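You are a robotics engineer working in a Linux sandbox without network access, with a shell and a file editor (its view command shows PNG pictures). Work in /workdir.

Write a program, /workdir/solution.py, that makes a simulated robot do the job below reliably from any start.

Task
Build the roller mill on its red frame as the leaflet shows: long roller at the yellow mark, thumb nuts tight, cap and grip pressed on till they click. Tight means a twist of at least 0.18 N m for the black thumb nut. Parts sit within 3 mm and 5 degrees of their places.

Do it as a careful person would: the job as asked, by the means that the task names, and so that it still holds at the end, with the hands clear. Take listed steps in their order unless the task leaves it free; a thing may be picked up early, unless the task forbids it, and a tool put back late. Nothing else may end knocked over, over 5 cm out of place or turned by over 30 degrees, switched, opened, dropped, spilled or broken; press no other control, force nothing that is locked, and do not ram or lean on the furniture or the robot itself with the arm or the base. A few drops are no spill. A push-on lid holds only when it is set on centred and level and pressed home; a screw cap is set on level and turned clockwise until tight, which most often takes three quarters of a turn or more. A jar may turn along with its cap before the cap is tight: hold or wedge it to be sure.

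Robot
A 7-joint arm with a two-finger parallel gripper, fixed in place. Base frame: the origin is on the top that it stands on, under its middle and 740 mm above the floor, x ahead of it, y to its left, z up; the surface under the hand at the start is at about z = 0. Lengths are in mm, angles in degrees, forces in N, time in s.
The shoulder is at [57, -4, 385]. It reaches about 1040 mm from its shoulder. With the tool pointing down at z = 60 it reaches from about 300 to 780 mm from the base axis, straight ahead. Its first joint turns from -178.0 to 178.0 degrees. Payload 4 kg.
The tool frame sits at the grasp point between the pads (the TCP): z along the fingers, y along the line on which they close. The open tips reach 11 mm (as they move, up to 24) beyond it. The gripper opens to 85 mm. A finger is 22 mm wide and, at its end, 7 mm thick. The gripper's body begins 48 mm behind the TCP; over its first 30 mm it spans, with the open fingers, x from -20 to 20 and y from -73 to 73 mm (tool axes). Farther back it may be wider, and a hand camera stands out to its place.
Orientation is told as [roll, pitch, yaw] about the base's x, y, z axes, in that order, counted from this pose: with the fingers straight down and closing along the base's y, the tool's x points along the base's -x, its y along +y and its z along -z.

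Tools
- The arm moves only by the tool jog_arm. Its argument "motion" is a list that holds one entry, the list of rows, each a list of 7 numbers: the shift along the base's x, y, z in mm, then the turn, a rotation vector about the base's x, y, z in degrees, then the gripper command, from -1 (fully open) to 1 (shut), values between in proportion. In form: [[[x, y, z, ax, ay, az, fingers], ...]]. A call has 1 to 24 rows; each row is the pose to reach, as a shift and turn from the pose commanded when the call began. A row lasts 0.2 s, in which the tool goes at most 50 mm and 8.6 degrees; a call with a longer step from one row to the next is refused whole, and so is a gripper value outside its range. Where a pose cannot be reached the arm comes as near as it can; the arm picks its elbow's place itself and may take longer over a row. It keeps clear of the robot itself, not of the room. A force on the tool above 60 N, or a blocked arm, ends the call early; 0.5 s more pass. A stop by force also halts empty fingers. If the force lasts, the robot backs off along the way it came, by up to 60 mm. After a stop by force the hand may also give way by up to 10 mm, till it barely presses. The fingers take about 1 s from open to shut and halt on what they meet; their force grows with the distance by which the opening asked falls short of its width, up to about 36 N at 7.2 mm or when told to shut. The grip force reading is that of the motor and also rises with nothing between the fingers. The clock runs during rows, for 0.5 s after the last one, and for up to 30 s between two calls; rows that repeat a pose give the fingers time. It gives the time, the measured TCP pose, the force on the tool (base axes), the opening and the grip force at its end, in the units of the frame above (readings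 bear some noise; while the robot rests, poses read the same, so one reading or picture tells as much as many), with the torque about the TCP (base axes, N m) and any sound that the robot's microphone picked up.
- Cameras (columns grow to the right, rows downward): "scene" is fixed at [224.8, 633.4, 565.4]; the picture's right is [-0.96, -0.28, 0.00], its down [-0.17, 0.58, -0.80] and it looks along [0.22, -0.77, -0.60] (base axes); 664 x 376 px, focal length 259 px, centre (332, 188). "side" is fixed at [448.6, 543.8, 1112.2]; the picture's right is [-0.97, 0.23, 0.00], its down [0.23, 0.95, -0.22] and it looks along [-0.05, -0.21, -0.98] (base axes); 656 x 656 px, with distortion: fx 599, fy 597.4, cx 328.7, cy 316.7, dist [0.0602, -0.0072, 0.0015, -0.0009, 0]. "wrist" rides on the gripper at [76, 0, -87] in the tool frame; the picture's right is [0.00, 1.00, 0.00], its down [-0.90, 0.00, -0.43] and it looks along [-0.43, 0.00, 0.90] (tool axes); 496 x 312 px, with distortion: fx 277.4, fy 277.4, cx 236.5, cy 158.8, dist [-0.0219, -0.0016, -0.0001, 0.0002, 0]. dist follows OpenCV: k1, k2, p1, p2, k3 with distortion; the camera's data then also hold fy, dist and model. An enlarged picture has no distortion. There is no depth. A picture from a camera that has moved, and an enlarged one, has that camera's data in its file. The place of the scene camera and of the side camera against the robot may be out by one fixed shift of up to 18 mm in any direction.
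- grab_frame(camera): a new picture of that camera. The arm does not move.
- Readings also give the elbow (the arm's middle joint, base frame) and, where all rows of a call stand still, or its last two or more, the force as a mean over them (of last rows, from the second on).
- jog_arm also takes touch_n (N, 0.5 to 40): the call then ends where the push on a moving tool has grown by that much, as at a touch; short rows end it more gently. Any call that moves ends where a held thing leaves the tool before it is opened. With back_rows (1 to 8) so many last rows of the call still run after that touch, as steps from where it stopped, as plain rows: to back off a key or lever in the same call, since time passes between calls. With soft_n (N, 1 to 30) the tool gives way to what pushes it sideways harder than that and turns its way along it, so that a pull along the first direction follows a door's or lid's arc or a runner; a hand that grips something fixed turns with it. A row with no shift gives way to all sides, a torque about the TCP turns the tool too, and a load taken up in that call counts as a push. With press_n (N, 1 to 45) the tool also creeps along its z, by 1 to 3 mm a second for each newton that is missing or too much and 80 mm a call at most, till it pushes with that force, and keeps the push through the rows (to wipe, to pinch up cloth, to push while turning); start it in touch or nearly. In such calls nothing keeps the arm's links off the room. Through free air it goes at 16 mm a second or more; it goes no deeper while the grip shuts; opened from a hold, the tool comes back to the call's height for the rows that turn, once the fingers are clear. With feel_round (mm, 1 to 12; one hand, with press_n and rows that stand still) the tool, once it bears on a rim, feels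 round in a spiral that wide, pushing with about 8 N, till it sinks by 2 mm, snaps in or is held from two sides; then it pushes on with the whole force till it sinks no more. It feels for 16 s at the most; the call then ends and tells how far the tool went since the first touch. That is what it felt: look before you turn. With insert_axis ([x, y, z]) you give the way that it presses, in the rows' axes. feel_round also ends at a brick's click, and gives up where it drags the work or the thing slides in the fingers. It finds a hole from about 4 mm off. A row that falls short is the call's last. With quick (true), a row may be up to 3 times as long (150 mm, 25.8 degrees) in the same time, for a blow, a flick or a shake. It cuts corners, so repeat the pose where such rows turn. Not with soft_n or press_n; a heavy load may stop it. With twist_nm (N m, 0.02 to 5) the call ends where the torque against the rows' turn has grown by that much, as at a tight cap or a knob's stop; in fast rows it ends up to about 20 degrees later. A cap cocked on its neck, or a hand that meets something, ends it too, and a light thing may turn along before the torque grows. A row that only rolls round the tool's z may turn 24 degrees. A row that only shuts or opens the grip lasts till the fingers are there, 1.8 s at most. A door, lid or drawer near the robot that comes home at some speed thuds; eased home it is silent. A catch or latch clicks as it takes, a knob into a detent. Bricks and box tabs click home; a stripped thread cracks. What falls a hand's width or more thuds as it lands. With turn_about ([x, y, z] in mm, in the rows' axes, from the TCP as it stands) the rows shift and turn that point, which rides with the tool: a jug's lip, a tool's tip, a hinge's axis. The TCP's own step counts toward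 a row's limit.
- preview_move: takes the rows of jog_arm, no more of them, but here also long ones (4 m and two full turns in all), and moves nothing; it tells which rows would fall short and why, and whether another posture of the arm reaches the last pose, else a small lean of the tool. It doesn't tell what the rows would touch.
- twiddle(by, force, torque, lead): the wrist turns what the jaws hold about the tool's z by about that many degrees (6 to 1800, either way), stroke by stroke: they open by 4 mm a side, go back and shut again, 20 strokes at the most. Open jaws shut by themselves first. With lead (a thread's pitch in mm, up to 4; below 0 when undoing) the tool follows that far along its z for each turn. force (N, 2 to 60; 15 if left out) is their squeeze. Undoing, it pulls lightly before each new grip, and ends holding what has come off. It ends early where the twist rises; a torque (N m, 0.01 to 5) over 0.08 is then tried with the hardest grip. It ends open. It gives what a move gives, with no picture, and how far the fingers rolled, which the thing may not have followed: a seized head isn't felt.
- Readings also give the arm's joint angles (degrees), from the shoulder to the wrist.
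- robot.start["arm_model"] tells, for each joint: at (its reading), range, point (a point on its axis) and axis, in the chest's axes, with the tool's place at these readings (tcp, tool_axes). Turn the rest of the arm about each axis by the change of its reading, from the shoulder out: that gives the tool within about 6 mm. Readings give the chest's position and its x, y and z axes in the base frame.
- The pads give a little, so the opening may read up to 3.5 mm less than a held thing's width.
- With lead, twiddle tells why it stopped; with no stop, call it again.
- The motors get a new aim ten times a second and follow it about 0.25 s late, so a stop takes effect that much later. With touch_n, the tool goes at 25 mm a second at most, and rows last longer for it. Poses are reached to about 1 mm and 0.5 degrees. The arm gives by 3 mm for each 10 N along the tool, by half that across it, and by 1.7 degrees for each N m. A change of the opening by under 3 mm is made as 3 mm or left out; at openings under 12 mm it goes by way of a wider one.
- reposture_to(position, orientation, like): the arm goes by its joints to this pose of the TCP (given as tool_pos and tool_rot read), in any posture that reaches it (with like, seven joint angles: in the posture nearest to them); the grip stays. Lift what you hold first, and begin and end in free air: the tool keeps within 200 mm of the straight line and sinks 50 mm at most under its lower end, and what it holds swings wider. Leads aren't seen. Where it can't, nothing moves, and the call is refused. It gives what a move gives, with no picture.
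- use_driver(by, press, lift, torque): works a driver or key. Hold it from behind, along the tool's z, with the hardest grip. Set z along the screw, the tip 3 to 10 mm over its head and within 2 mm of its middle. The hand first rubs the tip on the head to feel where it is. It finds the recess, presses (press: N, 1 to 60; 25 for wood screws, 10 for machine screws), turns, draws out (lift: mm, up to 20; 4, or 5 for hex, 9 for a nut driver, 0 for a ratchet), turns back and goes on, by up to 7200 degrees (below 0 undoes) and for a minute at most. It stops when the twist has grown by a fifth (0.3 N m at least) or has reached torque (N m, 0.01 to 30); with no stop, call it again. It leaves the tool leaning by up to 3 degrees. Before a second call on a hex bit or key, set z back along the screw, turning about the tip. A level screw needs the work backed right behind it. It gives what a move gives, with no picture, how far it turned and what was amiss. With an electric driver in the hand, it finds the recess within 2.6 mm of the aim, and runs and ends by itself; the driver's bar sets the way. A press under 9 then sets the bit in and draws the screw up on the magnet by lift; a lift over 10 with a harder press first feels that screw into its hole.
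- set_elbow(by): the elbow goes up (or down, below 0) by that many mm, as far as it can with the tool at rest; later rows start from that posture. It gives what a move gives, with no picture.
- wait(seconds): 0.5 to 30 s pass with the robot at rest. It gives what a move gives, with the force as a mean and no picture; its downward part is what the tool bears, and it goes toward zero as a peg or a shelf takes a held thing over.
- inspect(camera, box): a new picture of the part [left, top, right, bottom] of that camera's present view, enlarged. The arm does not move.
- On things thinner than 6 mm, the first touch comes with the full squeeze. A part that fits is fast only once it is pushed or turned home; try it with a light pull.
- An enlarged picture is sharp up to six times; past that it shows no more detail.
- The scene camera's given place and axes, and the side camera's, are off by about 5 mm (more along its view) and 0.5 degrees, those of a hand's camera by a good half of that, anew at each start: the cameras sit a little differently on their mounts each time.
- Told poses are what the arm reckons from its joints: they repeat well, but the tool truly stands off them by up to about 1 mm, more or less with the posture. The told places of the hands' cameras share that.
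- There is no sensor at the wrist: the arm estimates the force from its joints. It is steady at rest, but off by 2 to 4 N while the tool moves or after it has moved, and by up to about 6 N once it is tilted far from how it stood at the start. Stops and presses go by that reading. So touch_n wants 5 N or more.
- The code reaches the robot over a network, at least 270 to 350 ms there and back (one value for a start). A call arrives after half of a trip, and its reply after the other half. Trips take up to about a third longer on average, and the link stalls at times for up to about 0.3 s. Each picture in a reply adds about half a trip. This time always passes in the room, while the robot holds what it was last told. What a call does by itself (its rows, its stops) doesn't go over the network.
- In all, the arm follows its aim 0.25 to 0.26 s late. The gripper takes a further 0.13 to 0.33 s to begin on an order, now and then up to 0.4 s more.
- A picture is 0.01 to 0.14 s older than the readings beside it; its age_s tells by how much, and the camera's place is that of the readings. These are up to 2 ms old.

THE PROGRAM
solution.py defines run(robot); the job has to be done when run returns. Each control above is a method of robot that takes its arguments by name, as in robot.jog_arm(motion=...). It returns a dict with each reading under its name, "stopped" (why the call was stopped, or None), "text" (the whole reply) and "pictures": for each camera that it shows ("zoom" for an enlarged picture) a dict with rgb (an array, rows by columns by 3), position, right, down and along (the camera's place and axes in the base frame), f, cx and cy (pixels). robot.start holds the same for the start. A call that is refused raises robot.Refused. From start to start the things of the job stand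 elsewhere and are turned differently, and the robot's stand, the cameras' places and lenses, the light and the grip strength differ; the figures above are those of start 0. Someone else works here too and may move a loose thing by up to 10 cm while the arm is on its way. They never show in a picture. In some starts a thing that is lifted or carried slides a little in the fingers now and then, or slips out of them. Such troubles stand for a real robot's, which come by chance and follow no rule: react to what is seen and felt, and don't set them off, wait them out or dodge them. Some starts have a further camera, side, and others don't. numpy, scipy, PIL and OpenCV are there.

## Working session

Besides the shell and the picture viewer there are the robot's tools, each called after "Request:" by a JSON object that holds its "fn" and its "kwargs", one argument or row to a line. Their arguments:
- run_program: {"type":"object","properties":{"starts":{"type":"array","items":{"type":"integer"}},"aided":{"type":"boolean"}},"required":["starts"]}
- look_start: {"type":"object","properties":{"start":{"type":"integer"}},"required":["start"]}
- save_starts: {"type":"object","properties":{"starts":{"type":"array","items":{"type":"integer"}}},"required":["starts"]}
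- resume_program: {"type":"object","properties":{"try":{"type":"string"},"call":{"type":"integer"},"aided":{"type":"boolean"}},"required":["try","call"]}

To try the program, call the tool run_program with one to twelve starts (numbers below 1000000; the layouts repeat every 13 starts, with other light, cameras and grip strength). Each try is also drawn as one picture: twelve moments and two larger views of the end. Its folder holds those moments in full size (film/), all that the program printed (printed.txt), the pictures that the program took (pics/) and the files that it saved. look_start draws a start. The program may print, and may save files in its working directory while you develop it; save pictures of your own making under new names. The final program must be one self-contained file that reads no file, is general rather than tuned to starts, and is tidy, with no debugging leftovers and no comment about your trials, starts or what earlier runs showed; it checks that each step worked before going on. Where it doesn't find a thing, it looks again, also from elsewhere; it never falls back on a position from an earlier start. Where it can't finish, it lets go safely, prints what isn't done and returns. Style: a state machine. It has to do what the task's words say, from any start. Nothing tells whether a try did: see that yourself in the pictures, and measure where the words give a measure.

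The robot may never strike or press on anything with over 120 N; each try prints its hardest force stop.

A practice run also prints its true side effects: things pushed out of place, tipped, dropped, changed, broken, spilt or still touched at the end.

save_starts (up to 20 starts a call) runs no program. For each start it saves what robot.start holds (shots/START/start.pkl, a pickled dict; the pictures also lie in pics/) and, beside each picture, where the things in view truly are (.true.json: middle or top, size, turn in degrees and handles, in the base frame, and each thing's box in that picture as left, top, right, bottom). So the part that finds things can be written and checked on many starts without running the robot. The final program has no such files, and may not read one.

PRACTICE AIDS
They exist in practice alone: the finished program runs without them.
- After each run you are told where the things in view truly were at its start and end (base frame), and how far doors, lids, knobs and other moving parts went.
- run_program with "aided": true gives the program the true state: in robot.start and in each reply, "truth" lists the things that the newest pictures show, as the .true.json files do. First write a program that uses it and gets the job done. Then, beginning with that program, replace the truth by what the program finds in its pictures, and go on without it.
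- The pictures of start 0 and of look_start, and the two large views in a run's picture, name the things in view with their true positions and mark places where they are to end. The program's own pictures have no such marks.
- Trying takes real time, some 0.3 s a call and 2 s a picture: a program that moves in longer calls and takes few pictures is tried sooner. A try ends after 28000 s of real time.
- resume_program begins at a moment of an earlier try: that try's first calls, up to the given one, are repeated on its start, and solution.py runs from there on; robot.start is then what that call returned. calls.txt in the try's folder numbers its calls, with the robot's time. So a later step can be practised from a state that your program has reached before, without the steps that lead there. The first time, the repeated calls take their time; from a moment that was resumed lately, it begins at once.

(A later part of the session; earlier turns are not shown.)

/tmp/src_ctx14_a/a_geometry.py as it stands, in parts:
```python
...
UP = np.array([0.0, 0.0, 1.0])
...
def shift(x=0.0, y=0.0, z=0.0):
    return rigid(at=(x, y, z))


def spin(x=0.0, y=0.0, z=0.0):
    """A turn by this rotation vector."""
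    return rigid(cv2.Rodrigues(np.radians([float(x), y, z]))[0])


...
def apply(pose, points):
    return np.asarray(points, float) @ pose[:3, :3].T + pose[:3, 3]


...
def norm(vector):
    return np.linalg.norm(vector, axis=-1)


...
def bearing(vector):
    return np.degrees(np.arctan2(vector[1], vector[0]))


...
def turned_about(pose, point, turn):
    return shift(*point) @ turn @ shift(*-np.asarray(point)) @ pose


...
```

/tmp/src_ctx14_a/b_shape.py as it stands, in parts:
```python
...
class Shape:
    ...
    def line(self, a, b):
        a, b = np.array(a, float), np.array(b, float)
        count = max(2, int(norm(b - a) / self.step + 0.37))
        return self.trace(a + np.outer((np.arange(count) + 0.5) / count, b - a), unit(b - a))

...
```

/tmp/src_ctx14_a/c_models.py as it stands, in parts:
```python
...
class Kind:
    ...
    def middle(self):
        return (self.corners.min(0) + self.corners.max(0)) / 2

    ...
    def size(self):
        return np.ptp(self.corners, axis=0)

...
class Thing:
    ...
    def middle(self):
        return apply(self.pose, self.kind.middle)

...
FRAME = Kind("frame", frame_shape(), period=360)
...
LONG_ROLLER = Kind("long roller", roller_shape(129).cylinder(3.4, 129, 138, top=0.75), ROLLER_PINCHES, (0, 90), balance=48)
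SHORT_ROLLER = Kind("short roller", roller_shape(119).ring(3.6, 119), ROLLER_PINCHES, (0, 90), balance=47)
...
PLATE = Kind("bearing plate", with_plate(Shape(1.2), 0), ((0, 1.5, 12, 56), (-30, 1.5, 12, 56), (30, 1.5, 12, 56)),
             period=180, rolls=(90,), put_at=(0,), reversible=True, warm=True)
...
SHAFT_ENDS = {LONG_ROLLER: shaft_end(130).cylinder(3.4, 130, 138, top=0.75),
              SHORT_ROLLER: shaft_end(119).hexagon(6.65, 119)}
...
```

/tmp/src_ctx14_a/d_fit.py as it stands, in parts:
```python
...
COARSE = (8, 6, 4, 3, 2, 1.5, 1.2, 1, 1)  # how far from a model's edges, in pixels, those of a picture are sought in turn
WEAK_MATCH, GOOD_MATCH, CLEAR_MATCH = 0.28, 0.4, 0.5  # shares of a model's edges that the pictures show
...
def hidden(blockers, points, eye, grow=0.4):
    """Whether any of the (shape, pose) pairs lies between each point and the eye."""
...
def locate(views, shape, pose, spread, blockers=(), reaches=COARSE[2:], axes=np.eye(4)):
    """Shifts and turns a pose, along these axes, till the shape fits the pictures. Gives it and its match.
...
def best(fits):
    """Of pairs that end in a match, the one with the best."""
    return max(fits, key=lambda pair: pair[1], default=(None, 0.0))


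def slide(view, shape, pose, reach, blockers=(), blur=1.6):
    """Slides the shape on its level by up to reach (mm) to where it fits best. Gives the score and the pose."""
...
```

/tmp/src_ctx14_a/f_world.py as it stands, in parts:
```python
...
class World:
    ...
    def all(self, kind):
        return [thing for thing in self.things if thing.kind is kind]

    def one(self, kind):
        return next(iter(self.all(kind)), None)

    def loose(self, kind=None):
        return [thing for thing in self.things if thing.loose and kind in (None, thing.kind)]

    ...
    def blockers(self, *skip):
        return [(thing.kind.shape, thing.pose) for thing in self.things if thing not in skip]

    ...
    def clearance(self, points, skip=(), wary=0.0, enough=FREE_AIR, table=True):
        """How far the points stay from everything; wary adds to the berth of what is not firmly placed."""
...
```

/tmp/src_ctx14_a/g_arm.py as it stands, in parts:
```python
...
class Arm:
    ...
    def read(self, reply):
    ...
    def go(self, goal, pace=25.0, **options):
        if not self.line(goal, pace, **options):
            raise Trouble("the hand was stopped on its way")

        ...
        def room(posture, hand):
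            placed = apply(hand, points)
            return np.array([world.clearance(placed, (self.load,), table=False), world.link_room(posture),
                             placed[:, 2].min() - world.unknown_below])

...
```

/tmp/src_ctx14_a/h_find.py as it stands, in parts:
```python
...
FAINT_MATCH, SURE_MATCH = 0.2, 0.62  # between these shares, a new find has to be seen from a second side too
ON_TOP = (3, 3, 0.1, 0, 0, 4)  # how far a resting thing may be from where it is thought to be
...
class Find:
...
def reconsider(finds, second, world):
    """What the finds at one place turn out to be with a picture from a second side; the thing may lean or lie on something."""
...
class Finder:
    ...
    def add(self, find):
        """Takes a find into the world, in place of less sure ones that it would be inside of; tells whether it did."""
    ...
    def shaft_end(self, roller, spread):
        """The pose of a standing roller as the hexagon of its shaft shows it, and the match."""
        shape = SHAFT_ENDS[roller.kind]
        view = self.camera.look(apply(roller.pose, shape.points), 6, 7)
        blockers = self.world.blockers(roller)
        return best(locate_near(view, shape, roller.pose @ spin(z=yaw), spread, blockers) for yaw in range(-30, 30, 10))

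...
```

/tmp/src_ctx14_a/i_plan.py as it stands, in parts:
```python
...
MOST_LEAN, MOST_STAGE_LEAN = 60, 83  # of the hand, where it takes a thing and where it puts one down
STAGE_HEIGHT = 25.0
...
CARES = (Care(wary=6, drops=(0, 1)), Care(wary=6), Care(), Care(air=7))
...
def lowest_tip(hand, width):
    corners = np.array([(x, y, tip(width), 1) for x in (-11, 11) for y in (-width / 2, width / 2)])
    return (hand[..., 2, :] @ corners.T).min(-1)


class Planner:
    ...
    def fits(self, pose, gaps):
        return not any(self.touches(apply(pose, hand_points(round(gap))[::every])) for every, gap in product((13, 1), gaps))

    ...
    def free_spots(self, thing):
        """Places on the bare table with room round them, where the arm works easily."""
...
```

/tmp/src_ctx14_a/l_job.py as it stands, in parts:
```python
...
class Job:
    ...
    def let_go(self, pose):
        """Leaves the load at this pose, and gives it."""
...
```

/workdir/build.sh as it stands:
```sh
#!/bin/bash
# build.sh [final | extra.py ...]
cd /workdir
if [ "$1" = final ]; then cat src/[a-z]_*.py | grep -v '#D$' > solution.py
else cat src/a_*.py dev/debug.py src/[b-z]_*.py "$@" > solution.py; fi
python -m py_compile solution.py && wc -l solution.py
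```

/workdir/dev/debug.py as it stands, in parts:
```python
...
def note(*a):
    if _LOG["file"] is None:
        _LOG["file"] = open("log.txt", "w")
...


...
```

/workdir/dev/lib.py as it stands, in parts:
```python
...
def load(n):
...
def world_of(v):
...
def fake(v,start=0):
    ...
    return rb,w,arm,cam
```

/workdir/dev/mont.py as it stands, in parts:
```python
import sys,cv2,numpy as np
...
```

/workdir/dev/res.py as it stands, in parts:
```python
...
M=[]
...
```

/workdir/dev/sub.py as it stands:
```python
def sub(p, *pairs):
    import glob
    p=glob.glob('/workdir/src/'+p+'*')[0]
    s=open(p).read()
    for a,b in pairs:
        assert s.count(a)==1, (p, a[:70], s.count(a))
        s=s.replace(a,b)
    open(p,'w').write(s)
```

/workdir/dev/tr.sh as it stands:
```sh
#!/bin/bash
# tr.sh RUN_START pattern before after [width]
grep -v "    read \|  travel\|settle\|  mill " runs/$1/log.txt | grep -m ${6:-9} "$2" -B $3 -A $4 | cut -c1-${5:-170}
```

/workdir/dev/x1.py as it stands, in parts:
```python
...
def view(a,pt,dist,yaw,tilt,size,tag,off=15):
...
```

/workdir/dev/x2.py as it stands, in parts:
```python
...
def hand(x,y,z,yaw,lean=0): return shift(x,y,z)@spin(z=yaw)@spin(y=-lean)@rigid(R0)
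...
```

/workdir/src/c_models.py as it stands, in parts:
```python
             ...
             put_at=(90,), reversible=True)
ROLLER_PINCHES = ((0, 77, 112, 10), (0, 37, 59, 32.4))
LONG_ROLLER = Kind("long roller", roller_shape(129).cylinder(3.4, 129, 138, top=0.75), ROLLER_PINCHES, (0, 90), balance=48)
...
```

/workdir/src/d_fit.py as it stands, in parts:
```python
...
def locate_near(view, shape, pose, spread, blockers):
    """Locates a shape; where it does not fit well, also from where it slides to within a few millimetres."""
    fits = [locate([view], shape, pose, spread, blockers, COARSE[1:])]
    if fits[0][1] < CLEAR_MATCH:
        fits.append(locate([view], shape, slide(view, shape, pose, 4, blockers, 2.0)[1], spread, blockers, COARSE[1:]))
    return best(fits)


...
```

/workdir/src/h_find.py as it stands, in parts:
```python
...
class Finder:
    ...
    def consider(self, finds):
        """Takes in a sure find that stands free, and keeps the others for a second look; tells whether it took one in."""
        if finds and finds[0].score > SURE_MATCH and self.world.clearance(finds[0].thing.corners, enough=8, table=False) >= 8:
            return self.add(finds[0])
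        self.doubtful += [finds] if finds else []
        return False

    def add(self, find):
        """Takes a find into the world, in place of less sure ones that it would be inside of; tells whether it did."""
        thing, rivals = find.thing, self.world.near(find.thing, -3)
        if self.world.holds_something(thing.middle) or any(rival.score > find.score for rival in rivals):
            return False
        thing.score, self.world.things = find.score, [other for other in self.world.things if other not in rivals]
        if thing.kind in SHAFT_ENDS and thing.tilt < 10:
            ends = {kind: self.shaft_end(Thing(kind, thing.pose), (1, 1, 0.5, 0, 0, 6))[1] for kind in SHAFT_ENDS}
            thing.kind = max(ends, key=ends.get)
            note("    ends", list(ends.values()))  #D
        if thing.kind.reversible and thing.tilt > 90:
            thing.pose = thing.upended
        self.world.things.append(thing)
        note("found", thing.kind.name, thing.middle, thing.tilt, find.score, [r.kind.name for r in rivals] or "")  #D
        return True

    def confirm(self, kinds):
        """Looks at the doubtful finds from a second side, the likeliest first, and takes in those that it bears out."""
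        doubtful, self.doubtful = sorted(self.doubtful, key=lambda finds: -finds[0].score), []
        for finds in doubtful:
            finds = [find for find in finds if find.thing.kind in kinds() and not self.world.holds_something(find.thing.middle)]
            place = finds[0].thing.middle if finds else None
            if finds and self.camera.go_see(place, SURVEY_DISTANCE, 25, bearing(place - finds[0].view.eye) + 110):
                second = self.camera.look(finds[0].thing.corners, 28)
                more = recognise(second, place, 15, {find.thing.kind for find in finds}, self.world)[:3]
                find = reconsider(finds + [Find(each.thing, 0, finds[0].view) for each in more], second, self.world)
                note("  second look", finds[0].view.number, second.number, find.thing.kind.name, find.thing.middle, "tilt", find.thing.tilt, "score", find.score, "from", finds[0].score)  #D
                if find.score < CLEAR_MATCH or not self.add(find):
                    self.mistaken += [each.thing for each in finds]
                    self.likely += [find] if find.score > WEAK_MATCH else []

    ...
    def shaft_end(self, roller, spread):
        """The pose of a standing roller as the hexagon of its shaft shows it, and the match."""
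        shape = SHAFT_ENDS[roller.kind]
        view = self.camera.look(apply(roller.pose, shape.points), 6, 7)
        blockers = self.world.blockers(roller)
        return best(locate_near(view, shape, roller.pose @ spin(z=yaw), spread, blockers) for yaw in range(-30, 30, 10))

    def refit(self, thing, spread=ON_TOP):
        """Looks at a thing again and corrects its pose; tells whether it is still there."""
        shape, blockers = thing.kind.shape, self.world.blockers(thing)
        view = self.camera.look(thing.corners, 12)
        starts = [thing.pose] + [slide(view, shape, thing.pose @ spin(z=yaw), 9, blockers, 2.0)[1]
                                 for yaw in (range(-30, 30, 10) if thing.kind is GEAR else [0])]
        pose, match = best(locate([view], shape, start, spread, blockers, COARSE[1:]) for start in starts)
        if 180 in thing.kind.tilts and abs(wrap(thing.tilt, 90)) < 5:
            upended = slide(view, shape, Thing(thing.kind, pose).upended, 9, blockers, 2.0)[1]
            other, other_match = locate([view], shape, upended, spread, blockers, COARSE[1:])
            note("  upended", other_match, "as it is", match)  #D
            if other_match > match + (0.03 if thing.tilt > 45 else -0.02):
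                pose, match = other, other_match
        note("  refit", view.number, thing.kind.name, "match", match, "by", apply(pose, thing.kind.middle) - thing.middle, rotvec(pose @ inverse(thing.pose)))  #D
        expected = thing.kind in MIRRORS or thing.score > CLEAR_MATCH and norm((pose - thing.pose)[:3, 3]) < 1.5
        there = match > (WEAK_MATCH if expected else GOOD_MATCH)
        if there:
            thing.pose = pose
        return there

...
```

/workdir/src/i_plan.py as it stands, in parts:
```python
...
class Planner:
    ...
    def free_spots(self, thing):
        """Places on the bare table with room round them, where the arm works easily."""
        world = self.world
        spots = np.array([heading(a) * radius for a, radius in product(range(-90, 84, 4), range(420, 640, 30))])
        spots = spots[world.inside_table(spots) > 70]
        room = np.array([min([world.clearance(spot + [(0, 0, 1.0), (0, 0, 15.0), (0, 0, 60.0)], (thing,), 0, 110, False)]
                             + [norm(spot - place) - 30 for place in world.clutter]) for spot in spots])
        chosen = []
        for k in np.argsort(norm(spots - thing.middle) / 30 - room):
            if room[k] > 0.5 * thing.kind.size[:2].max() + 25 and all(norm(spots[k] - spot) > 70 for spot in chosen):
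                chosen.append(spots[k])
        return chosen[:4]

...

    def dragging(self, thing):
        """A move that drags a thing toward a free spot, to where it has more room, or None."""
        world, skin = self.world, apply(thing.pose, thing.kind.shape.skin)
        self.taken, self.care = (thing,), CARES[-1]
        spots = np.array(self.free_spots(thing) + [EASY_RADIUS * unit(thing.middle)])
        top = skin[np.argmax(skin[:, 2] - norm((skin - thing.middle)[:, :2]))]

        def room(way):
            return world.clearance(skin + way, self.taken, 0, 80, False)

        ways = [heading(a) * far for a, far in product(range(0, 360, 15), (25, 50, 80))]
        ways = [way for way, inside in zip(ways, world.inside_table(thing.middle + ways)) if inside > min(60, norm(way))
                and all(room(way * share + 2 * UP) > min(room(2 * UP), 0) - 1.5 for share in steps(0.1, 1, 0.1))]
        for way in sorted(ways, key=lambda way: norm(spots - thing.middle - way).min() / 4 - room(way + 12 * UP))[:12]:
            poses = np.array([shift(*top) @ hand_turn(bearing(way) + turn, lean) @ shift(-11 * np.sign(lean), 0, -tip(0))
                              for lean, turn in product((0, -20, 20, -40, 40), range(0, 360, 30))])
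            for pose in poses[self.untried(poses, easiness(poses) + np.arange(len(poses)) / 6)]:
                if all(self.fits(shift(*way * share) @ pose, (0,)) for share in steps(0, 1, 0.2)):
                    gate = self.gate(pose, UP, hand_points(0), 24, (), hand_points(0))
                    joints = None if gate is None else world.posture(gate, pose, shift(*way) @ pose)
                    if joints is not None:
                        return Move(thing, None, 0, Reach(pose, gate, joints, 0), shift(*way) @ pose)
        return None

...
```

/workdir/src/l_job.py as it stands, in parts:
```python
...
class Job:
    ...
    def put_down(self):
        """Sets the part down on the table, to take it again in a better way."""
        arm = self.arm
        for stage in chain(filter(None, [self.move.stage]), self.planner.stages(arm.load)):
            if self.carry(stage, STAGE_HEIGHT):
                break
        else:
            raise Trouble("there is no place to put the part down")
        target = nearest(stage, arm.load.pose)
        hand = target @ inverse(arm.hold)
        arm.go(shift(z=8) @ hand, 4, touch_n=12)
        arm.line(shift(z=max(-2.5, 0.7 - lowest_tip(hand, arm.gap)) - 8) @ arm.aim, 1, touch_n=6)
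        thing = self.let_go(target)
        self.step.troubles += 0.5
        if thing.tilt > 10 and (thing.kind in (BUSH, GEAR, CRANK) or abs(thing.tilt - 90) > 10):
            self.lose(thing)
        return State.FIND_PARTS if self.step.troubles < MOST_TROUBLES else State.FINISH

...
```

```bash
cd /workdir && grep -n "locate_near" src/* && sed -n 85,162p src/k_mill.py
```

```text
src/d_fit.py:209:def locate_near(view, shape, pose, spread, blockers):
src/h_find.py:267:        return best(locate_near(view, shape, roller.pose @ spin(z=yaw), spread, blockers) for yaw in range(-30, 30, 10))
src/k_mill.py:107:            pose, match = locate_near(view, CRANKED_END, carrier.pose, (1, 1, 0, 0, 0, 0), blockers)
    def refit(self):
        """Finds the mill anew from where the hand stands, as the arm's own error differs from place to place."""
        view, (shape, blockers) = self.camera.look([self.frame, *self.built(PLATE)][-1].corners, 8), self.outline()
        pose, match = locate([view], shape, self.home, (1, 1, 0.7, 0, 0, 0.3), blockers, COARSE)
        note("  mill", view.number, "match", match, "off home", (pose - self.home)[:3, 3], rotvec(pose @ inverse(self.home))[2])  #D
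        if match > SEEN:
            self.move_by(pose @ inverse(self.frame.pose))

    def go_see(self, point, facing=None):
        """Takes the camera close to a point of the mill; tells whether it got there."""
        there = self.camera.go_see(point, 240, 25, facing)
        if there:
            self.refit()
        return there

    def sight(self, step):
        """Looks closely at the hole, slot or pin that takes a step's part."""
        carrier, seat = self.carrier(step), self.seats(step)[0]
        if carrier.kind is CRANK:
            pose, match = self.wobble_fit(self.camera.look(carrier.corners, 12), carrier)
        elif step.kind is CAP:
            view, blockers = self.camera.look(apply(carrier.pose, CRANKED_END.points), 14, 7), self.world.blockers(carrier, *self.built(CRANK))
            pose, match = locate_near(view, CRANKED_END, carrier.pose, (1, 1, 0, 0, 0, 0), blockers)
        elif carrier.kind in SHAFT_ENDS:
            pose, match = self.finder.shaft_end(carrier, (1, 1, 0, 0, 0, 6))
        else:
            view = self.camera.look(apply(seat, step.kind.corners * (1, 1, 0) + UP * step.entry), 8, 7)
            shape, blockers = self.outline() if carrier is self.frame else (carrier.kind.shape, self.world.blockers(carrier))
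            pose, match = locate([view], shape, carrier.pose, (0.5, 0.5, 0, 0, 0, 0), blockers, COARSE[1:])
        note("  sight", len(_LOG["views"]) - 1, carrier.kind.name, "match", match, "by", (pose - carrier.pose)[:3, 3], rotvec(pose @ inverse(carrier.pose))[2])  #D
        if match > SEEN and carrier is self.frame:
            self.move_by(pose @ inverse(carrier.pose))
        elif match > SEEN:
            carrier.pose = pose

    def wobble_fit(self, view, thing):
        """The pose and match of a part that is in place, or nearly: it may stand high, and some can lean or turn."""
        shape, blockers = thing.kind.shape, self.world.blockers(thing)

        def best_of(starts, spread):
            fits = (locate([view], shape, start, spread, blockers, COARSE[1:], start) for start in starts)
            return best((pose, match - 0.02 * (pose - thing.pose)[2, 3]) for pose, match in fits)

        starts = [thing.pose @ shift(z=high) @ way for high, way in product((0, 4), WOBBLES.get(thing.kind, [np.eye(4)]))]
        fit = best_of(starts, (0.5, 0.5, 0.7, 0.3, 1 if thing.kind in WOBBLES else 0.3, 3))
        if fit[1] < GOOD_MATCH:
            starts = [slide(view, shape, thing.pose, 4, blockers, 2.0)[1]] + [thing.pose @ tilt for tilt in TILTS if thing.kind in SHAFT_ENDS]
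            fit = best([fit, best_of(starts, (0.7, 0.7, 0.7, 1, 1, 3))])
        return fit

    def sighting(self, thing):
        """Where a picture shows a part that has been put in place: (whether it sits there, pose, match)."""
        view, kind = self.camera.look(thing.corners, 8), thing.kind
        pose, match = self.wobble_fit(view, thing)
        off, lean = apply(pose, kind.middle) - thing.middle, angle_between(pose[:3, 2], thing.pose[:3, 2])
        note("  check", view.number, kind.name, "match", match, "by", off, rotvec(inverse(thing.pose) @ pose))  #D
        most_off, most_lean = PLAY.get(kind, (2.2, 5))
        sits = match > SEEN and norm(off[:2]) < most_off and off[2] < 3 and lean < most_lean
        if sits and kind not in (CRANK, GRIP, CAP):
            spread = np.multiply((0.3, 0.3, 0, 0, 0, 3), kind is not PLATE)
            pose = locate([view], kind.shape, thing.pose, spread, self.world.blockers(thing), COARSE[1:])[0]
        return sits, pose, match

    def search_seat(self, step):
        """Looks whether a missing part has fallen onto its own place. If it has slid all the way down, it may stay there."""
        seat, kind = self.seats(step)[0], step.kind
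        if self.go_see(apply(seat, UP * step.entry / 2)):
            view = self.camera.look(apply(seat, np.vstack([kind.corners, kind.corners + UP * step.entry])), 10)
            starts = [seat @ shift(z=high) @ spin(z=turn) for high, turn in product(steps(0, step.entry, 3), lies(kind, seat))]
            pose, match = best(locate([view], kind.shape, start, (0.7, 0.7, 1.5, 2, 2, 4), self.world.blockers(), COARSE) for start in starts)
            note("  seat search", view.number, match, (pose - seat)[:3, 3])  #D
            if match > CLEAR_MATCH:
                self.world.things.append(Thing(kind, pose))
                if apart(pose, nearest(self.seats(step), pose)) < 3 and kind in (BUSH, PANEL, WASHER, TUBE, PLATE):
                    self.put_in(step, self.world.things[-1])
                    step.thing.pose = nearest(self.seats(step), pose)
```

```bash
cd /workdir && grep -h "    ends" runs/04[2-5]*/log.txt | sed 's/.*ends//; s/np.float64//g; s/[][(),]/ /g' | awk '{printf "%.2f ", $1/$2}' | tr ' ' '\n' | sort -n | tr '\n' ' '
```

```text
0.37 0.38 0.40 0.40 0.40 0.40 0.41 0.41 0.41 0.41 0.43 0.43 0.43 0.44 0.44 0.44 0.47 0.51 0.52 0.59 0.61 0.62 0.65 0.70 0.71 0.75 0.80 1.16 1.24 1.27 1.27 1.30 1.35 1.36 1.36 1.36 1.37 1.38 1.38 1.38 1.39 1.40 1.40 1.40 1.41 1.42 1.43 1.45 1.46 1.46 1.47 1.47 1.47 1.48 1.53 1.60 1.67 1.73 
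```

```bash
cd /workdir && python - <<'E'
exec(open('dev/sub.py').read())
sub('d_', ('''    fits = [locate([view], shape, pose, spread, blockers, COARSE[1:])]
    if fits[0][1] < CLEAR_MATCH:
        fits.append(locate([view], shape, slide(view, shape, pose, 4, blockers, 2.0)[1], spread, blockers, COARSE[1:]))''',
'''    fits = [locate([view], shape, pose, spread, blockers, COARSE[1:], pose)]
    if fits[0][1] < CLEAR_MATCH:
        fits.append(locate([view], shape, slide(view, shape, pose, 4, blockers, 2.0)[1], spread, blockers, COARSE[1:], pose))'''))
sub('c_', ('''ROLLER_PINCHES = (''','''DRUM_MIDDLE = 44.0
ROLLER_PINCHES = ('''))
sub('h_', ('''        if finds and finds[0].score > SURE_MATCH and self.world.clearance(finds[0].thing.corners, enough=8, table=False) >= 8:
            return self.add(finds[0])''','''        if finds and finds[0].score > SURE_MATCH and self.world.clearance(finds[0].thing.corners, enough=8, table=False) >= 8:
            return self.add(self.by_shaft(finds[0]))'''),
('''        thing.score, self.world.things = find.score, [other for other in self.world.things if other not in rivals]
        if thing.kind in SHAFT_ENDS and thing.tilt < 10:
            ends = {kind: self.shaft_end(Thing(kind, thing.pose), (1, 1, 0.5, 0, 0, 6))[1] for kind in SHAFT_ENDS}
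            thing.kind = max(ends, key=ends.get)
            note("    ends", list(ends.values()))  #D
''','''        rivals += self.world.loose(thing.kind) if thing.kind in SHAFT_ENDS else []
        thing.score, self.world.things = find.score, [other for other in self.world.things if other not in rivals]
'''),
('''        """Takes a find into the world, in place of less sure ones that it would be inside of; tells whether it did."""''',
 '''        """Takes a find into the world, in place of less sure ones that it would be inside of or of the same roller; tells whether it did."""'''),
('''                find = reconsider(finds + [Find(each.thing, 0, finds[0].view) for each in more], second, self.world)
''','''                find = self.by_shaft(reconsider(finds + [Find(each.thing, 0, finds[0].view) for each in more], second, self.world))
'''),
('''        """The pose of a standing roller as the hexagon of its shaft shows it, and the match."""''','''        """The pose of a roller as the hexagon of its shaft shows it, and the match."""'''),
('''    def refit(self, thing, spread=ON_TOP):''','''    def by_shaft(self, find):
        """The find; of a roller, the end of its shaft tells which one it is and, if it lies, which way round."""
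        pose, kind, score, world = find.thing.pose, find.thing.kind, find.score, self.world
        if kind not in SHAFT_ENDS or score < FAINT_MATCH:
            return find

        def match(kind, pose):
            return self.shaft_end(Thing(kind, pose), (1, 1, 0.5, 0, 0, 6))[1]

        if find.thing.tilt > 10:
            ways = pose, turned_about(pose, apply(pose, UP * DRUM_MIDDLE), spin(*180 * pose[:3, 1]))
            pose, shown = best((way, match(SHORT_ROLLER, way)) for way in ways)
            score = (score + shown) / 2
            note("    shaft", shown, "turned" if pose is ways[1] else "")  #D
        if (not hidden(world.blockers(), apply(pose, [UP * LONG_ROLLER.size[2]]), find.view.eye).any()
                and len(world.all(LONG_ROLLER)) == len(world.loose(LONG_ROLLER))):
            ends = match(LONG_ROLLER, pose), match(SHORT_ROLLER, pose)
            kind = LONG_ROLLER if ends[0] > 0.92 * ends[1] else SHORT_ROLLER
            note("    ends", ends)  #D
        return Find(Thing(kind, pose), score, find.view)

    def refit(self, thing, spread=ON_TOP):'''))
sub('l_', ('''        arm.go(shift(z=8) @ hand, 4, touch_n=12)
        arm.line(shift(z=max(-2.5, 0.7 - lowest_tip(hand, arm.gap)) - 8) @ arm.aim, 1, touch_n=6)
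        thing = self.let_go(target)
        self.step.troubles += 0.5
        if thing.tilt > 10 and''','''        arm.line(shift(z=8) @ hand, 4, touch_n=12)
        arm.line(shift(z=max(-2.5, 0.7 - lowest_tip(hand, arm.gap))) @ hand, 1, touch_n=6)
        held_up = arm.pose[2, 3] > hand[2, 3] + 8
        thing = self.let_go(target)
        self.step.troubles += 0.5
        if held_up or thing.tilt > 10 and'''))
E
cat /tmp/p5.py; sed -n 1,84p src/k_mill.py; cat src/j_steps.py
```

```text
exec(open('dev/lib.py').read())
V=load('45_102')
for i in (139,148):
    v=V[i]; rb,w,arm,cam=fake(v,11); w.unknown_below=0
    th=w.loose(PLATE)[0]; print(th.middle,bearing(th.pose[:3,0]))
    print([(t.kind.name,t.middle.round()[:2].tolist()) for t in w.things if norm(t.middle-th.middle)<200 and t.loose])
    pl=Planner(w); pl.taken=(th,); pl.care=CARES[-1]
    print('spots',np.round(pl.free_spots(th)).tolist())
    mill=Mill(w,cam,None); st=[s for s in mill.steps if s.kind is PLATE][0]
    for lean in (0,15,30,45,60,-15,-30,-45,-60):
        out=[]
        for flip in (0,180):
            hs=holds(PLATE,flip,lean,True)
            P=np.array([th.pose@inverse(h) for _,h,_ in hs[:60:3]])
            out.append((int(np.isfinite(easiness(P)).sum()),sum(pl.fits(p,(64,56)) for p in P),sum(w.posture(p) is not None for p in P)))
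        print(lean,out)
    m=pl.dragging(th); print(m.reach.pose[:3,3],(m.way_out-m.reach.pose)[:3,3])
cv2.imwrite('view/a.png',np.hstack([bgr(V[142]),bgr(V[159])]))
# ---------------------------------------------------------------- the mill as it grows

SEEN = 0.3  # the least match of a part that others partly hide
PLAY = {PANEL: (2.2, 2.5), CRANK: (6, 7), GRIP: (9, 9), CAP: (5, 5)}  # how far a part may stand off and lean while the work goes on
WOBBLES = {PANEL: [spin(y=lean) for lean in (0, -3, 3)],
           GEAR: [spin(z=turn) for turn in (0, -7.5, 7.5, 15)],
           CAP: [shift(x, y) for x, y in product((0, -2, 2), repeat=2)],
           CRANK: [spin(z=turn) @ spin(y=sag) for turn, sag in product(steps(-12, 12, 3), (0, -2.5, 2.5))],
           GRIP: [turned_about(np.eye(4), (-CRANK_PIN, 0, -9), spin(y=sag, z=turn)) for turn, sag in product((0, -3, 3), (0, 3, 6))]}
TILTS = [spin(*lean * heading(a)) for lean, a in product((5, 10, 15, 20), range(0, 360, 30))]  # of a part that was struck


class Mill:
    def __init__(self, world, camera, finder):
        self.world, self.camera, self.finder = world, camera, finder
        self.steps = leaflet_steps()
        self.home = None  # the frame's pose as the calibration found it

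    @property
    def frame(self):
        return self.world.one(FRAME)

    def next_step(self):
        return next((step for step in self.steps if step.thing is None), None)

    def unchecked(self):
        return [step for step in self.steps if step.thing and not step.checked and self.carrier(step)]

    def doubt(self, *kinds):
        """Has these parts checked again, if the plate does not hold them yet."""
        for step in self.steps:
            step.checked &= step.kind not in kinds or bool(self.built(PLATE))

    def put_in(self, step, thing):
        """Takes a thing for a step's part. It has yet to be checked by sight, and so have the panels before the plate goes on."""
        step.thing, step.checked, thing.loose = thing, step.kind is NUT, False
        if self.next_step() and self.next_step().kind is PLATE:
            self.doubt(PANEL)

    def undo(self, step):
        """Takes a step's part for a loose one again; what rides on it is checked once it is back."""
        step.thing.loose, step.thing = True, None
        for other in self.steps:
            other.checked &= other.carrier is not step

    def built(self, kind):
        return [step.thing for step in self.steps if step.kind is kind and step.thing]

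    def missing(self):
        """The kinds of which too few are known."""
        return [kind for kind in dict.fromkeys(step.kind for step in self.steps)
                if len(self.world.all(kind)) < sum(step.kind is kind for step in self.steps)]

    def carrier(self, step):
        return step.carrier.thing if step.carrier else self.frame

    def seats(self, step):
        """The poses in which a step's part is in place. The grip is held so that it can swing with the dipping crank."""
        seat = self.carrier(step).pose @ shift(*step.at) @ spin(z=30 * (step.kind is CRANK))
        if step.kind is CRANK:
            return [min((seat @ spin(z=turn) for turn in range(0, 360, 60)), key=lambda pose: abs(self.crank_error(pose)))]
        turns = (0, -15, 15, 165, 180, 195) if step.kind is GRIP else range(0, 360, step.kind.period or 15)
        return [seat @ spin(z=turn) for turn in turns]

    def yaw(self, pose):
        return bearing((inverse(self.frame.pose) @ pose)[:3, 0])

    def crank_error(self, pose):
        return wrap(self.yaw(pose) - CRANK_TURN)

    def crank_place(self):
        """The crank's pose when it lies level and points as the leaflet shows."""
        seat = self.seats(next(step for step in self.steps if step.kind is CRANK))[0]
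        return seat @ spin(z=-self.crank_error(seat))

    def move_by(self, change):
        for thing in [self.frame] + [step.thing for step in self.steps if step.thing]:
            thing.pose = change @ thing.pose

    def outline(self):
        """The shape of the frame, with the plate once that is on, and the things that may hide it."""
        plates = self.built(PLATE)
        return PLATED_FRAME if plates else FRAME.shape, self.world.blockers(self.frame, *plates)

# ---------------------------------------------------------------- the leaflet's steps

LOOK_HEIGHT = 34.0  # from this far above the mill the camera sees under a held part
CRANK_TURN = 60.0


@dataclass(eq=False)
class Step:
    name: str
    kind: Kind
    at: tuple  # its place on its carrier
    entry: float  # how far above that place it first meets the mill
    carrier: "Step" = None  # the frame if none
    most_lean: float = 30.0
    sweep: tuple = (0,)  # the turns that the hand makes with it
    thing: Thing = None  # the part, once it is in place
    checked: bool = False  # whether it is known to sit there
    troubles: int = 0


def leaflet_steps():
    def pair(kind, offset, z, entry, **more):
        return [Step(f"{kind.name} at the {side} side", kind, (x, 0, z), entry, **more)
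                for side, x in (("marked", offset), ("other", -offset))]

    def on_rollers(name, kind, z, entries, **more):
        return [Step(f"{name} on the {roller.kind.name}", kind, (0, 0, z), entry, roller, **more)
                for roller, entry in zip(rollers, entries)]

    bushes = pair(BUSH, HOLE, 19.8, 10.2)
    rollers = [Step(kind.name, kind, (0, 0, 4.1), 14, bush) for kind, bush in zip((LONG_ROLLER, SHORT_ROLLER), bushes)]
    crank = Step("crank", CRANK, (0, 0, 120), 18, rollers[0], most_lean=23, sweep=(0, -10, 10))
    return [*bushes, *pair(PANEL, SLOT, 30, 11.5), *rollers, *on_rollers("washer", WASHER, 74.3, (64, 45)),
            *pair(TUBE, ROD, 30, 96.3), Step("bearing plate", PLATE, (0, 0, 104), 58),
            *on_rollers("upper bush", BUSH, 82, (56, 37)), *pair(NUT, ROD, 116, 10.3, most_lean=0, sweep=(0, -30, 50, 100, 150)),
            *on_rollers("gear", GEAR, 100, (38, 19), most_lean=15, sweep=(0, -35, -18, 18, 35)), crank,
            Step("grip", GRIP, (CRANK_PIN, 0, 9), 27, crank, most_lean=7), Step("cap", CAP, (0, 0, 130), 8, rollers[0], most_lean=0)]
```

```bash
cd /workdir && python - <<'E'
exec(open('dev/sub.py').read())
sub('i_', ('''            if room[k] > 0.5 * thing.kind.size[:2].max() + 25 and''','''            if room[k] > min(0.5 * thing.kind.size[:2].max() + 25, 95) and'''),
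('''    def dragging(self, thing):
        """A move that drags a thing toward a free spot, to where it has more room, or None."""''','''    def frees(self, thing, way):
        """Whether the hand could take a thing with room to spare once it is shifted this way."""
        pose, care = thing.pose, self.care
        thing.pose, self.care = shift(*way) @ pose, CARES[1]
        move = self.move(thing, [thing.pose], STAGE_HEIGHT, MOST_STAGE_LEAN)
        thing.pose, self.care = pose, care
        return move is not None

    def dragging(self, thing):
        """A move that drags a thing to where it can be taken, or else toward a free spot and more room; or None."""'''),
('''        for way in sorted(ways, key=lambda way: norm(spots - thing.middle - way).min() / 4 - room(way + 12 * UP))[:12]:
''','''        ways.sort(key=lambda way: norm(spots - thing.middle - way).min() / 4 - room(way + 12 * UP))
        for way in chain(islice((way for way in ways if self.frees(thing, way)), 6), ways[:12]):
'''))
E
cat > /tmp/p6.py <<'E'
exec(open('dev/lib.py').read())
import time
V=load('45_102')
seen=[]
for i in range(130,len(V)):
    v=V[i]; w=world_of(v)
    if not w.loose(PLATE): continue
    th=w.loose(PLATE)[0]
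    if any(norm(th.middle-s)<8 for s in seen): continue
    seen.append(th.middle)
    rb,w,arm,cam=fake(v,11); w.unknown_below=0
    th=w.loose(PLATE)[0]; print(i,th.middle.round(),round(bearing(th.pose[:3,0])))
    pl=Planner(w); pl.taken=(th,); pl.care=CARES[-1]
    print(' spots',np.round(pl.free_spots(th)).tolist())
    t=time.time(); m=pl.dragging(th); way=(m.way_out-m.reach.pose)[:3,3]; print(' ',m.reach.pose[:3,3].round(),way.round(),pl.frees(th,way),round(time.time()-t),flush=True)
    if len(seen)>3: break
print(w.one(FRAME).pose[:3,3],bearing(w.one(FRAME).pose[:3,0]),[(t.kind.name,t.middle.round()[:2].tolist()) for t in w.things if t.loose])
E
timeout 570 python /tmp/p6.py
```

```text
130 [238. 127.   6.] 112
 spots [[473.0, 369.0, 0.0]]
  [234. 126.  38.] [-25.  43.   0.] True 7
137 [173. 139.   6.] 113
 spots [[473.0, 369.0, 0.0]]
  [173. 139.  38.] [35. 35.  0.] True 8
144 [173. 187.   6.] 114
 spots [[473.0, 369.0, 0.0]]
  [170. 185.  38.] [24. -6.  0.] True 25
154 [179. 209.   6.] 114
 spots []
  [176. 207.  38.] [ 6. 24.  0.] True 7
[389.81 220.53   0.08] 0.04270279980829972 [('gear', [473.0, 369.0]), ('grip', [110.0, 346.0]), ('gear', [393.0, 106.0]), ('thumb nut', [303.0, 310.0]), ('bush', [326.0, 362.0]), ('thumb nut', [47.0, 314.0]), ('cap', [265.0, 350.0]), ('bush', [609.0, 410.0]), ('crank', [-21.0, 377.0]), ('bearing plate', [179.0, 209.0])]
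```

```bash
cd /workdir && dev/tr.sh 045_start96 "slipped" 12 3 200 3 | cut -c1-220; grep -n -B6 "slipped" runs/045_start96/log.txt | grep " read " | cut -c1-200 | tail -8; python dev/res.py 45_102 | sed -n 10,20p
```

```text
[284]   sight 43 frame match 0.79 by [-0.   -0.11  0.  ] 0.0
[295]   lowered to [ 0.19 -0.35  1.35] above 1 F [-0.8 -1.  -1. ]
[299] STATE CHECK bush at the marked side
[301]   check 45 bush match 0.53 by [0.18 0.1  0.09] [ 0.04 -0.02 -0.  ]
[301] STATE PLAN bush at the marked side
[304]   plan bush [ 420.21 -195.45    8.94] tilt 0.0 lean 0.0 direct Care(wary=6, room=0.8, air=18.0, drops=(0, 1))
[304] STATE TAKE bush at the other side
[311]   upended 0.23 as it is 0.7
[311]   refit 46 bush match 0.7 by [0.3  0.22 0.03] [-0.    0.   -0.01]
[323]   load poor 47 0.08
[333]   load 47 bush match 0.26 by [ 1.1  -0.12 -4.03] [ 0.    5.59 -0.  ] gap 0.0 F -2.1
[333] STATE FIT bush at the other side
[337] TROUBLE the part slipped out of the fingers 
[337] STATE RECOVER bush at the other side
[339] STATE FIND_PARTS bush at the other side
[348]   identify 50 [ 415.14 -208.9    10.  ] [('bush', 180, 0.56), ('bush', 73, 0.17), ('bush', 73, 0.16), ('bush', 90, 0.13)]
--
[1076]   load 153 bush match 0.77 by [ 0.08 -0.   -0.09] [0.01 0.05 0.  ] gap 22.0 F -1.8
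[1078]   sight 155 short roller match 0.63 by [ 0.19 -0.33  0.  ] -1.09
[1093]   lowered to [-0.06 -0.15  0.77] above 1 F [0.5 1.2 1.5]
[1095] STATE CHECK upper bush on the short roller
[1096]   check 157 bush match 0.73 by [-0.21  0.15  0.5 ] [ 0.01 -0.02 -0.  ]
[1096] STATE PLAN upper bush on the short roller
[1097]   plan thumb nut [363.24 110.22   8.06] tilt 0.0 lean 0.0 direct Care(wary=6, room=0.8, air=18.0, drops=(0, 1))
[1097] STATE TAKE thumb nut at the marked side
[1102]   upended 0.36 as it is 0.67
[1102]   refit 158 thumb nut match 0.67 by [-0.37  0.34  0.  ] [-0. -0. -0.]
[1108]   load 159 thumb nut match 0.69 by [-0.19  0.03  0.06] [ 0.22 -0.12  0.  ] gap 27.5 F -3.2
[1108] STATE FIT thumb nut at the marked side
[1120] TROUBLE the part slipped out of the fingers 
[1120] STATE RECOVER thumb nut at the marked side
[1121] STATE FIND_PARTS thumb nut at the marked side
[1153]   identify 166 [ 364.29 -530.     10.  ] [('thumb nut', 90, 0.07), ('thumb nut', 90, 0.0), ('thumb nut', 180, 0.0)]
131-[320]    read 203.3 [ 420.2 -194.6   82.8] F [-0.5 -0.5 -2.1] gap 0.0  
136-[337]    read 208.4 [ 420.2 -194.6   82.9] F [-0.5 -0.4 -2.1] gap 0.0 the held thing left the tool; the commanded pose is now the measured one 
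742-[1107]    read 1157.0 [362.9 110.5  52.6] F [-1.   0.7 -3.2] gap 27.5  
746-[1115]    read 1163.3 [502.7 110.5 112.7] F [-1.3  0.  -1.4] gap 27.5  
747-[1120]    read 1168.4 [493.  -37.2 164.3] F [-1.7  0.5 -1.6] gap 0.0 the held thing left the tool; the commanded pose is now the measured one heard: thud
```

```bash
cd /workdir && cat dev/res.py dev/stop.py; python dev/res.py 45_102 | tail -22; python dev/res.py 45_98 | tail -14
```

```text
# res.py RUN_START [index]: lists the PLAN marks, or builds a solution that resumes at one
import sys,pickle,glob,base64,subprocess
a=sys.argv[1].split('_'); d=glob.glob(f'/workdir/runs/{int(a[0]):03d}_start{a[1]}*')[0]
M=[]
with open(d+'/marks.pkl','rb') as f:
    while True:
        try: M.append(pickle.load(f))
        except EOFError: break
k=0; ref=0
for l in open(d+'/log.txt'):
    if 'REFUSED' in l: ref+=1
    if '] STATE' in l and k<len(M): M[k]['calls']-=ref; k+=1
if len(sys.argv)<3:
    print(' | '.join(f"{i}:{m['step']}@{m['calls']}" for i,m in enumerate(M) if m['state']=='PLAN'))
else:
    m=M[int(sys.argv[2])]
    open('/tmp/res.py','w').write('import base64\nRESUME = pickle.loads(base64.b64decode(%r))\n'%base64.b64encode(pickle.dumps(m)))
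    subprocess.run(['./build.sh','/tmp/res.py']+sys.argv[3:]); print('try',d.split('/')[-1],'call',m['calls'],m['state'],m['step'])


# practice only: ends once the step at which the try was resumed is done and checked
_plan = Job.plan


def _plan_stop(self):
    step = next(s for s in self.mill.steps if s.name == RESUME["step"])
    if step.thing and not self.mill.unchecked():
        return State.DONE
    return _plan(self)


Job.plan = _plan_stop
2:bush at the marked side@88 | 6:bush at the other side@117 | 10:cheek panel at the marked side@141 | 14:cheek panel at the other side@171 | 18:long roller@201 | 22:short roller@227 | 26:washer on the long roller@257 | 30:washer on the short roller@288 | 34:spacer tube at the marked side@317 | 38:spacer tube at the other side@349 | 46:spacer tube at the other side@419 | 50:bearing plate@451 | 54:bearing plate@464 | 56:bearing plate@471 | 59:bearing plate@490 | 61:bearing plate@497 | 65:bearing plate@516 | 68:bearing plate@535 | 70:bearing plate@542 | 73:bearing plate@562 | 75:bearing plate@569 | 78:bearing plate@586 | 80:bearing plate@593 | 83:bearing plate@611 | 85:bearing plate@618 | 88:bearing plate@637 | 90:bearing plate@644 | 93:bearing plate@661 | 95:bearing plate@668 | 98:bearing plate@687 | 100:bearing plate@694 | 103:bearing plate@712 | 105:bearing plate@719 | 108:bearing plate@738 | 110:bearing plate@745
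2:bush at the marked side@76 | 6:bush at the other side@109 | 10:bush at the other side@129 | 14:bush at the other side@157 | 18:bush at the other side@177 | 22:cheek panel at the marked side@205 | 26:cheek panel at the other side@235 | 30:long roller@260 | 35:long roller@375 | 37:long roller@380 | 41:long roller@393 | 43:long roller@398 | 47:long roller@423 | 51:long roller@428 | 54:long roller@580 | 56:long roller@585
```

```bash
cd /workdir && python dev/res.py 45_102 54 dev/stop.py
```

```text
2611 solution.py
try 045_start102 call 464 PLAN bearing plate
```

Request:
{"fn": "resume_program", "kwargs": {
  "try": "045_start102",
  "call": 464
}}

```text
start 102: the program ran to its end; ended at 1171 s after 62 calls; force stops 0; side effects: none; picture: runs/046_start102/film.png
truly, at the start (base frame, mm): bronze bush middle [327.0, 362.0, 9.0], turned 122.0 degrees; bronze bush middle [385.0, 357.0, 9.0], turned 94.0 degrees; long drive roller middle [725.0, 117.0, 69.0], turned 34.0 degrees; roller washer middle [715.0, 322.0, 39.0], turned 180.0 degrees; spacer tube middle [770.0, 322.0, 65.0], turned 180.0 degrees; cheek panel middle [770.0, 207.0, 65.0], turned 180.0 degrees; roller gear middle [393.0, 106.0, 10.0], turned -42.0 degrees; bronze bush middle [513.0, 148.0, 9.0], turned -172.0 degrees; bronze bush middle [610.0, 409.0, 9.0], turned 26.0 degrees; short idler roller middle [643.0, 121.0, 60.0], turned -158.0 degrees; roller washer middle [715.0, 267.0, 39.0], turned 180.0 degrees; spacer tube middle [770.0, 267.0, 65.0], turned 180.0 degrees; cheek panel middle [720.0, 207.0, 65.0], turned 180.0 degrees; roller gear middle [219.0, 308.0, 10.0], turned 3.0 degrees; bearing plate middle [238.0, 127.0, 6.0], turned 112.0 degrees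; crank arm middle [-21.0, 377.0, 18.0], turned -69.0 degrees
truly, at the end (base frame, mm): bronze bush middle [327.0, 362.0, 9.0], turned 122.0 degrees; bronze bush middle [373.0, 220.0, 29.0], turned 33.0 degrees; long drive roller middle [407.0, 220.0, 93.0], turned 34.0 degrees; roller washer middle [374.0, 220.0, 101.0], turned -172.0 degrees; spacer tube middle [324.0, 220.0, 67.0], turned -142.0 degrees; cheek panel middle [348.0, 220.0, 67.0], turned 0.0 degrees; roller gear middle [393.0, 106.0, 10.0], turned -42.0 degrees; bronze bush middle [407.0, 220.0, 29.0], turned 173.0 degrees; bronze bush middle [610.0, 409.0, 9.0], turned 26.0 degrees; short idler roller middle [373.0, 220.0, 84.0], turned -157.0 degrees; roller washer middle [408.0, 220.0, 101.0], turned -176.0 degrees; spacer tube middle [456.0, 220.0, 67.0], turned 166.0 degrees; cheek panel middle [432.0, 220.0, 67.0], turned 180.0 degrees; roller gear middle [219.0, 308.0, 10.0], turned 3.0 degrees; bearing plate middle [390.0, 220.0, 110.0], turned 0.0 degrees; crank arm middle [-21.0, 377.0, 18.0], turned -69.0 degrees
Not done: upper bush on the long roller, upper bush on the short roller, thumb nut at the marked side, thumb nut at the other side, gear on the long roller, gear on the short roller, crank, grip, cap
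```

```bash
cd /workdir && grep -v "  read \|travel" runs/046_start102/log.txt | cut -c1-170 | head -50; python dev/res.py 45_98 35 dev/stop.py; grep -n "STATE" runs/045_start98/log.txt | sed -n 33,38p; grep -n "" runs/045_start98/calls.txt | sed -n 268,282p | cut -c1-150
```

```text
[626] STATE PLAN bush at the marked side
[628]   mill 0 match 0.73 off home [ 0.32  0.34 -0.4 ] -0.05
[628] STATE CHECK bush at the marked side
[629]   check 1 cheek panel match 0.71 by [-0.11 -0.18 -0.08] [ 0.05 -0.27 -0.5 ]
[630]   check 2 cheek panel match 0.7 by [-0.2   0.14 -0.12] [-0.04  0.08  0.27]
[631]   check 3 long roller match 0.67 by [-0.3   0.01  0.44] [ 0.15  0.03 -0.  ]
[632]   check 4 short roller match 0.65 by [-0.21  0.07  0.3 ] [ 0.04 -0.08 -0.  ]
[632] STATE PLAN bush at the marked side
[644]   plan bearing plate [173.39 138.9    6.01] tilt 0.0 lean 20.0 direct Care(wary=0.0, room=0.8, air=7, drops=(0, 1, 2.5, 4))
[644] STATE DRAG bearing plate
[673] STATE FIND_PARTS bearing plate
[681]   identify 6 [208.97 169.42  10.  ] [('bearing plate', 0, 0.86), ('bearing plate', 0, 0.86), ('bearing plate', 90, 0.28)]
[681] found bearing plate [212.95 162.53   5.88] 0.0 0.86 
[681] STATE PLAN bearing plate
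[685]   mill 7 match 0.73 off home [-0.06  0.17 -0.31] 0.0
[685] STATE CHECK bearing plate
[685]   check 8 cheek panel match 0.73 by [ 0.27 -0.01 -0.21] [-0.   -0.24 -0.02]
[686]   check 9 cheek panel match 0.69 by [-0.03  0.01 -0.18] [-0.03 -0.07 -0.05]
[687]   check 10 long roller match 0.67 by [0.21 0.07 0.27] [ 0.15 -0.02 -0.  ]
[688]   check 11 short roller match 0.64 by [0.11 0.06 0.16] [ 0.01 -0.14 -0.  ]
[688] STATE PLAN bearing plate
[688]   plan bearing plate [212.95 162.53   5.88] tilt 0.0 lean 15.0 direct Care(wary=6, room=0.8, air=18.0, drops=(0, 1))
[688] STATE TAKE bearing plate
[694]   refit 12 bearing plate match 0.93 by [-0.09  0.78 -0.03] [-0.   -0.   -0.02]
[701]   load 13 bearing plate match 0.84 by [-0.09 -0.18  0.4 ] [ 0.08 -0.24 -0.32] gap 56.0 F -3.0
[701] STATE FIT bearing plate
[713]   load 14 bearing plate match 0.89 by [ 0.19  0.03 -0.02] [-0.29 -0.11  0.04] gap 56.0 F -1.8
[714]   mill 15 match 0.0 off home [ 0.  0. -0.] 0.0
[715]   sight 16 frame match 0.0 by [ 0.  0. -0.] -0.0
[719]     settle [0.09 0.09 0.15] [-0.05 -0.14  0.19]
[719]     settle [0.09 0.09 0.15] [-0.05 -0.14  0.19]
[728]   lowered to [-0.45 -0.19 11.87] above 0 F [-2.2 -1.1 -1. ]
[734]   lowered to [ 0.35 -0.28 -0.13] above 0 F [-1.3  1.8 -2. ]
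[738] STATE CHECK bearing plate
[740]   check 18 bearing plate match 0.91 by [ 0.43 -0.26 -0.24] [-0.02  0.07  0.37]
[740] STATE PLAN bearing plate
2611 solution.py
try 045_start98 call 375 PLAN long roller
354:[704] STATE FIT long roller
358:[706] STATE RECOVER long roller
361:[708] STATE FIND_PARTS long roller
472:[981] STATE PLAN long roller
477:[985] STATE CHECK long roller
480:[987] STATE PLAN long roller
268:268 619.6 s jog_arm
269:269 621.9 s jog_arm
270:270 623.2 s wait
271:271 623.6 s inspect
272:272 626.1 s reposture_to
273:273 627.4 s wait
274:274 630.3 s jog_arm
275:275 633.2 s jog_arm
276:276 635.9 s reposture_to
277:277 637.2 s wait
278:278 637.6 s inspect
279:279 638.5 s inspect
280:280 640.5 s inspect
281:281 642.5 s inspect
282:282 651.2 s reposture_to
```

```bash
cd /workdir && python dev/res.py 45_98 34 dev/stop.py
```

```text
2611 solution.py
try 045_start98 call 274 FIND_PARTS long roller
```

Request:
{"fn": "resume_program", "kwargs": {
  "try": "045_start98",
  "call": 274
}}

```text
start 98: the program ran to its end; ended at 1240 s after 280 calls; force stops 0; side effects: none; picture: runs/047_start98/film.png
truly, at the start (base frame, mm): bronze bush middle [365.0, 373.0, 9.0], turned 88.0 degrees; bronze bush middle [536.0, 294.0, 9.0], turned 145.0 degrees; long drive roller middle [656.0, 167.0, 69.0], turned 33.0 degrees; roller washer middle [696.0, 374.0, 39.0], turned 176.0 degrees; spacer tube middle [751.0, 370.0, 65.0], turned 176.0 degrees; cheek panel middle [743.0, 255.0, 65.0], turned 176.0 degrees; roller gear middle [161.0, 403.0, 10.0], turned -103.0 degrees; bronze bush middle [751.0, 176.0, 9.0], turned 20.0 degrees; bronze bush middle [774.0, 460.0, 9.0], turned -94.0 degrees; short idler roller middle [577.0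, 166.0, 60.0], turned 13.0 degrees; roller washer middle [692.0, 319.0, 39.0], turned 176.0 degrees; spacer tube middle [747.0, 315.0, 65.0], turned 176.0 degrees; cheek panel middle [693.0, 259.0, 65.0], turned 176.0 degrees; roller gear middle [-61.0, 326.0, 10.0], turned -62.0 degrees; bearing plate middle [90.0, 301.0, 6.0], turned -170.0 degrees; crank arm middle [408.0, 425.0, 18.0], turned 70.0 degrees
truly, at the end (base frame, mm): bronze bush middle [373.0, 270.0, 29.0], turned 20.0 degrees; bronze bush middle [536.0, 294.0, 9.0], turned 145.0 degrees; long drive roller middle [407.0, 270.0, 93.0], turned 49.0 degrees; roller washer middle [696.0, 374.0, 39.0], turned 176.0 degrees; spacer tube middle [751.0, 370.0, 65.0], turned 176.0 degrees; cheek panel middle [349.0, 270.0, 67.0], turned 0.0 degrees; roller gear middle [161.0, 403.0, 10.0], turned -103.0 degrees; bronze bush middle [407.0, 270.0, 29.0], turned 35.0 degrees; bronze bush middle [757.0, 418.0, 9.0], turned 86.0 degrees; short idler roller middle [508.0, 125.0, 16.0], turned 125.0 degrees; roller washer middle [692.0, 319.0, 39.0], turned 176.0 degrees; spacer tube middle [747.0, 315.0, 65.0], turned 176.0 degrees; cheek panel middle [432.0, 270.0, 67.0], turned 180.0 degrees; roller gear middle [-61.0, 326.0, 10.0], turned -62.0 degrees; bearing plate middle [90.0, 301.0, 6.0], turned -170.0 degrees; crank arm middle [408.0, 425.0, 18.0], turned 70.0 degrees
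long roller: there is no long roller that the hand can take
Not done: short roller, washer on the long roller, washer on the short roller, spacer tube at the marked side, spacer tube at the other side, bearing plate, upper bush on the long roller, upper bush on the short roller, thumb nut at the marked side, thumb nut at the other side, gear on the long roller, gear on the short roller, crank, grip, cap
```

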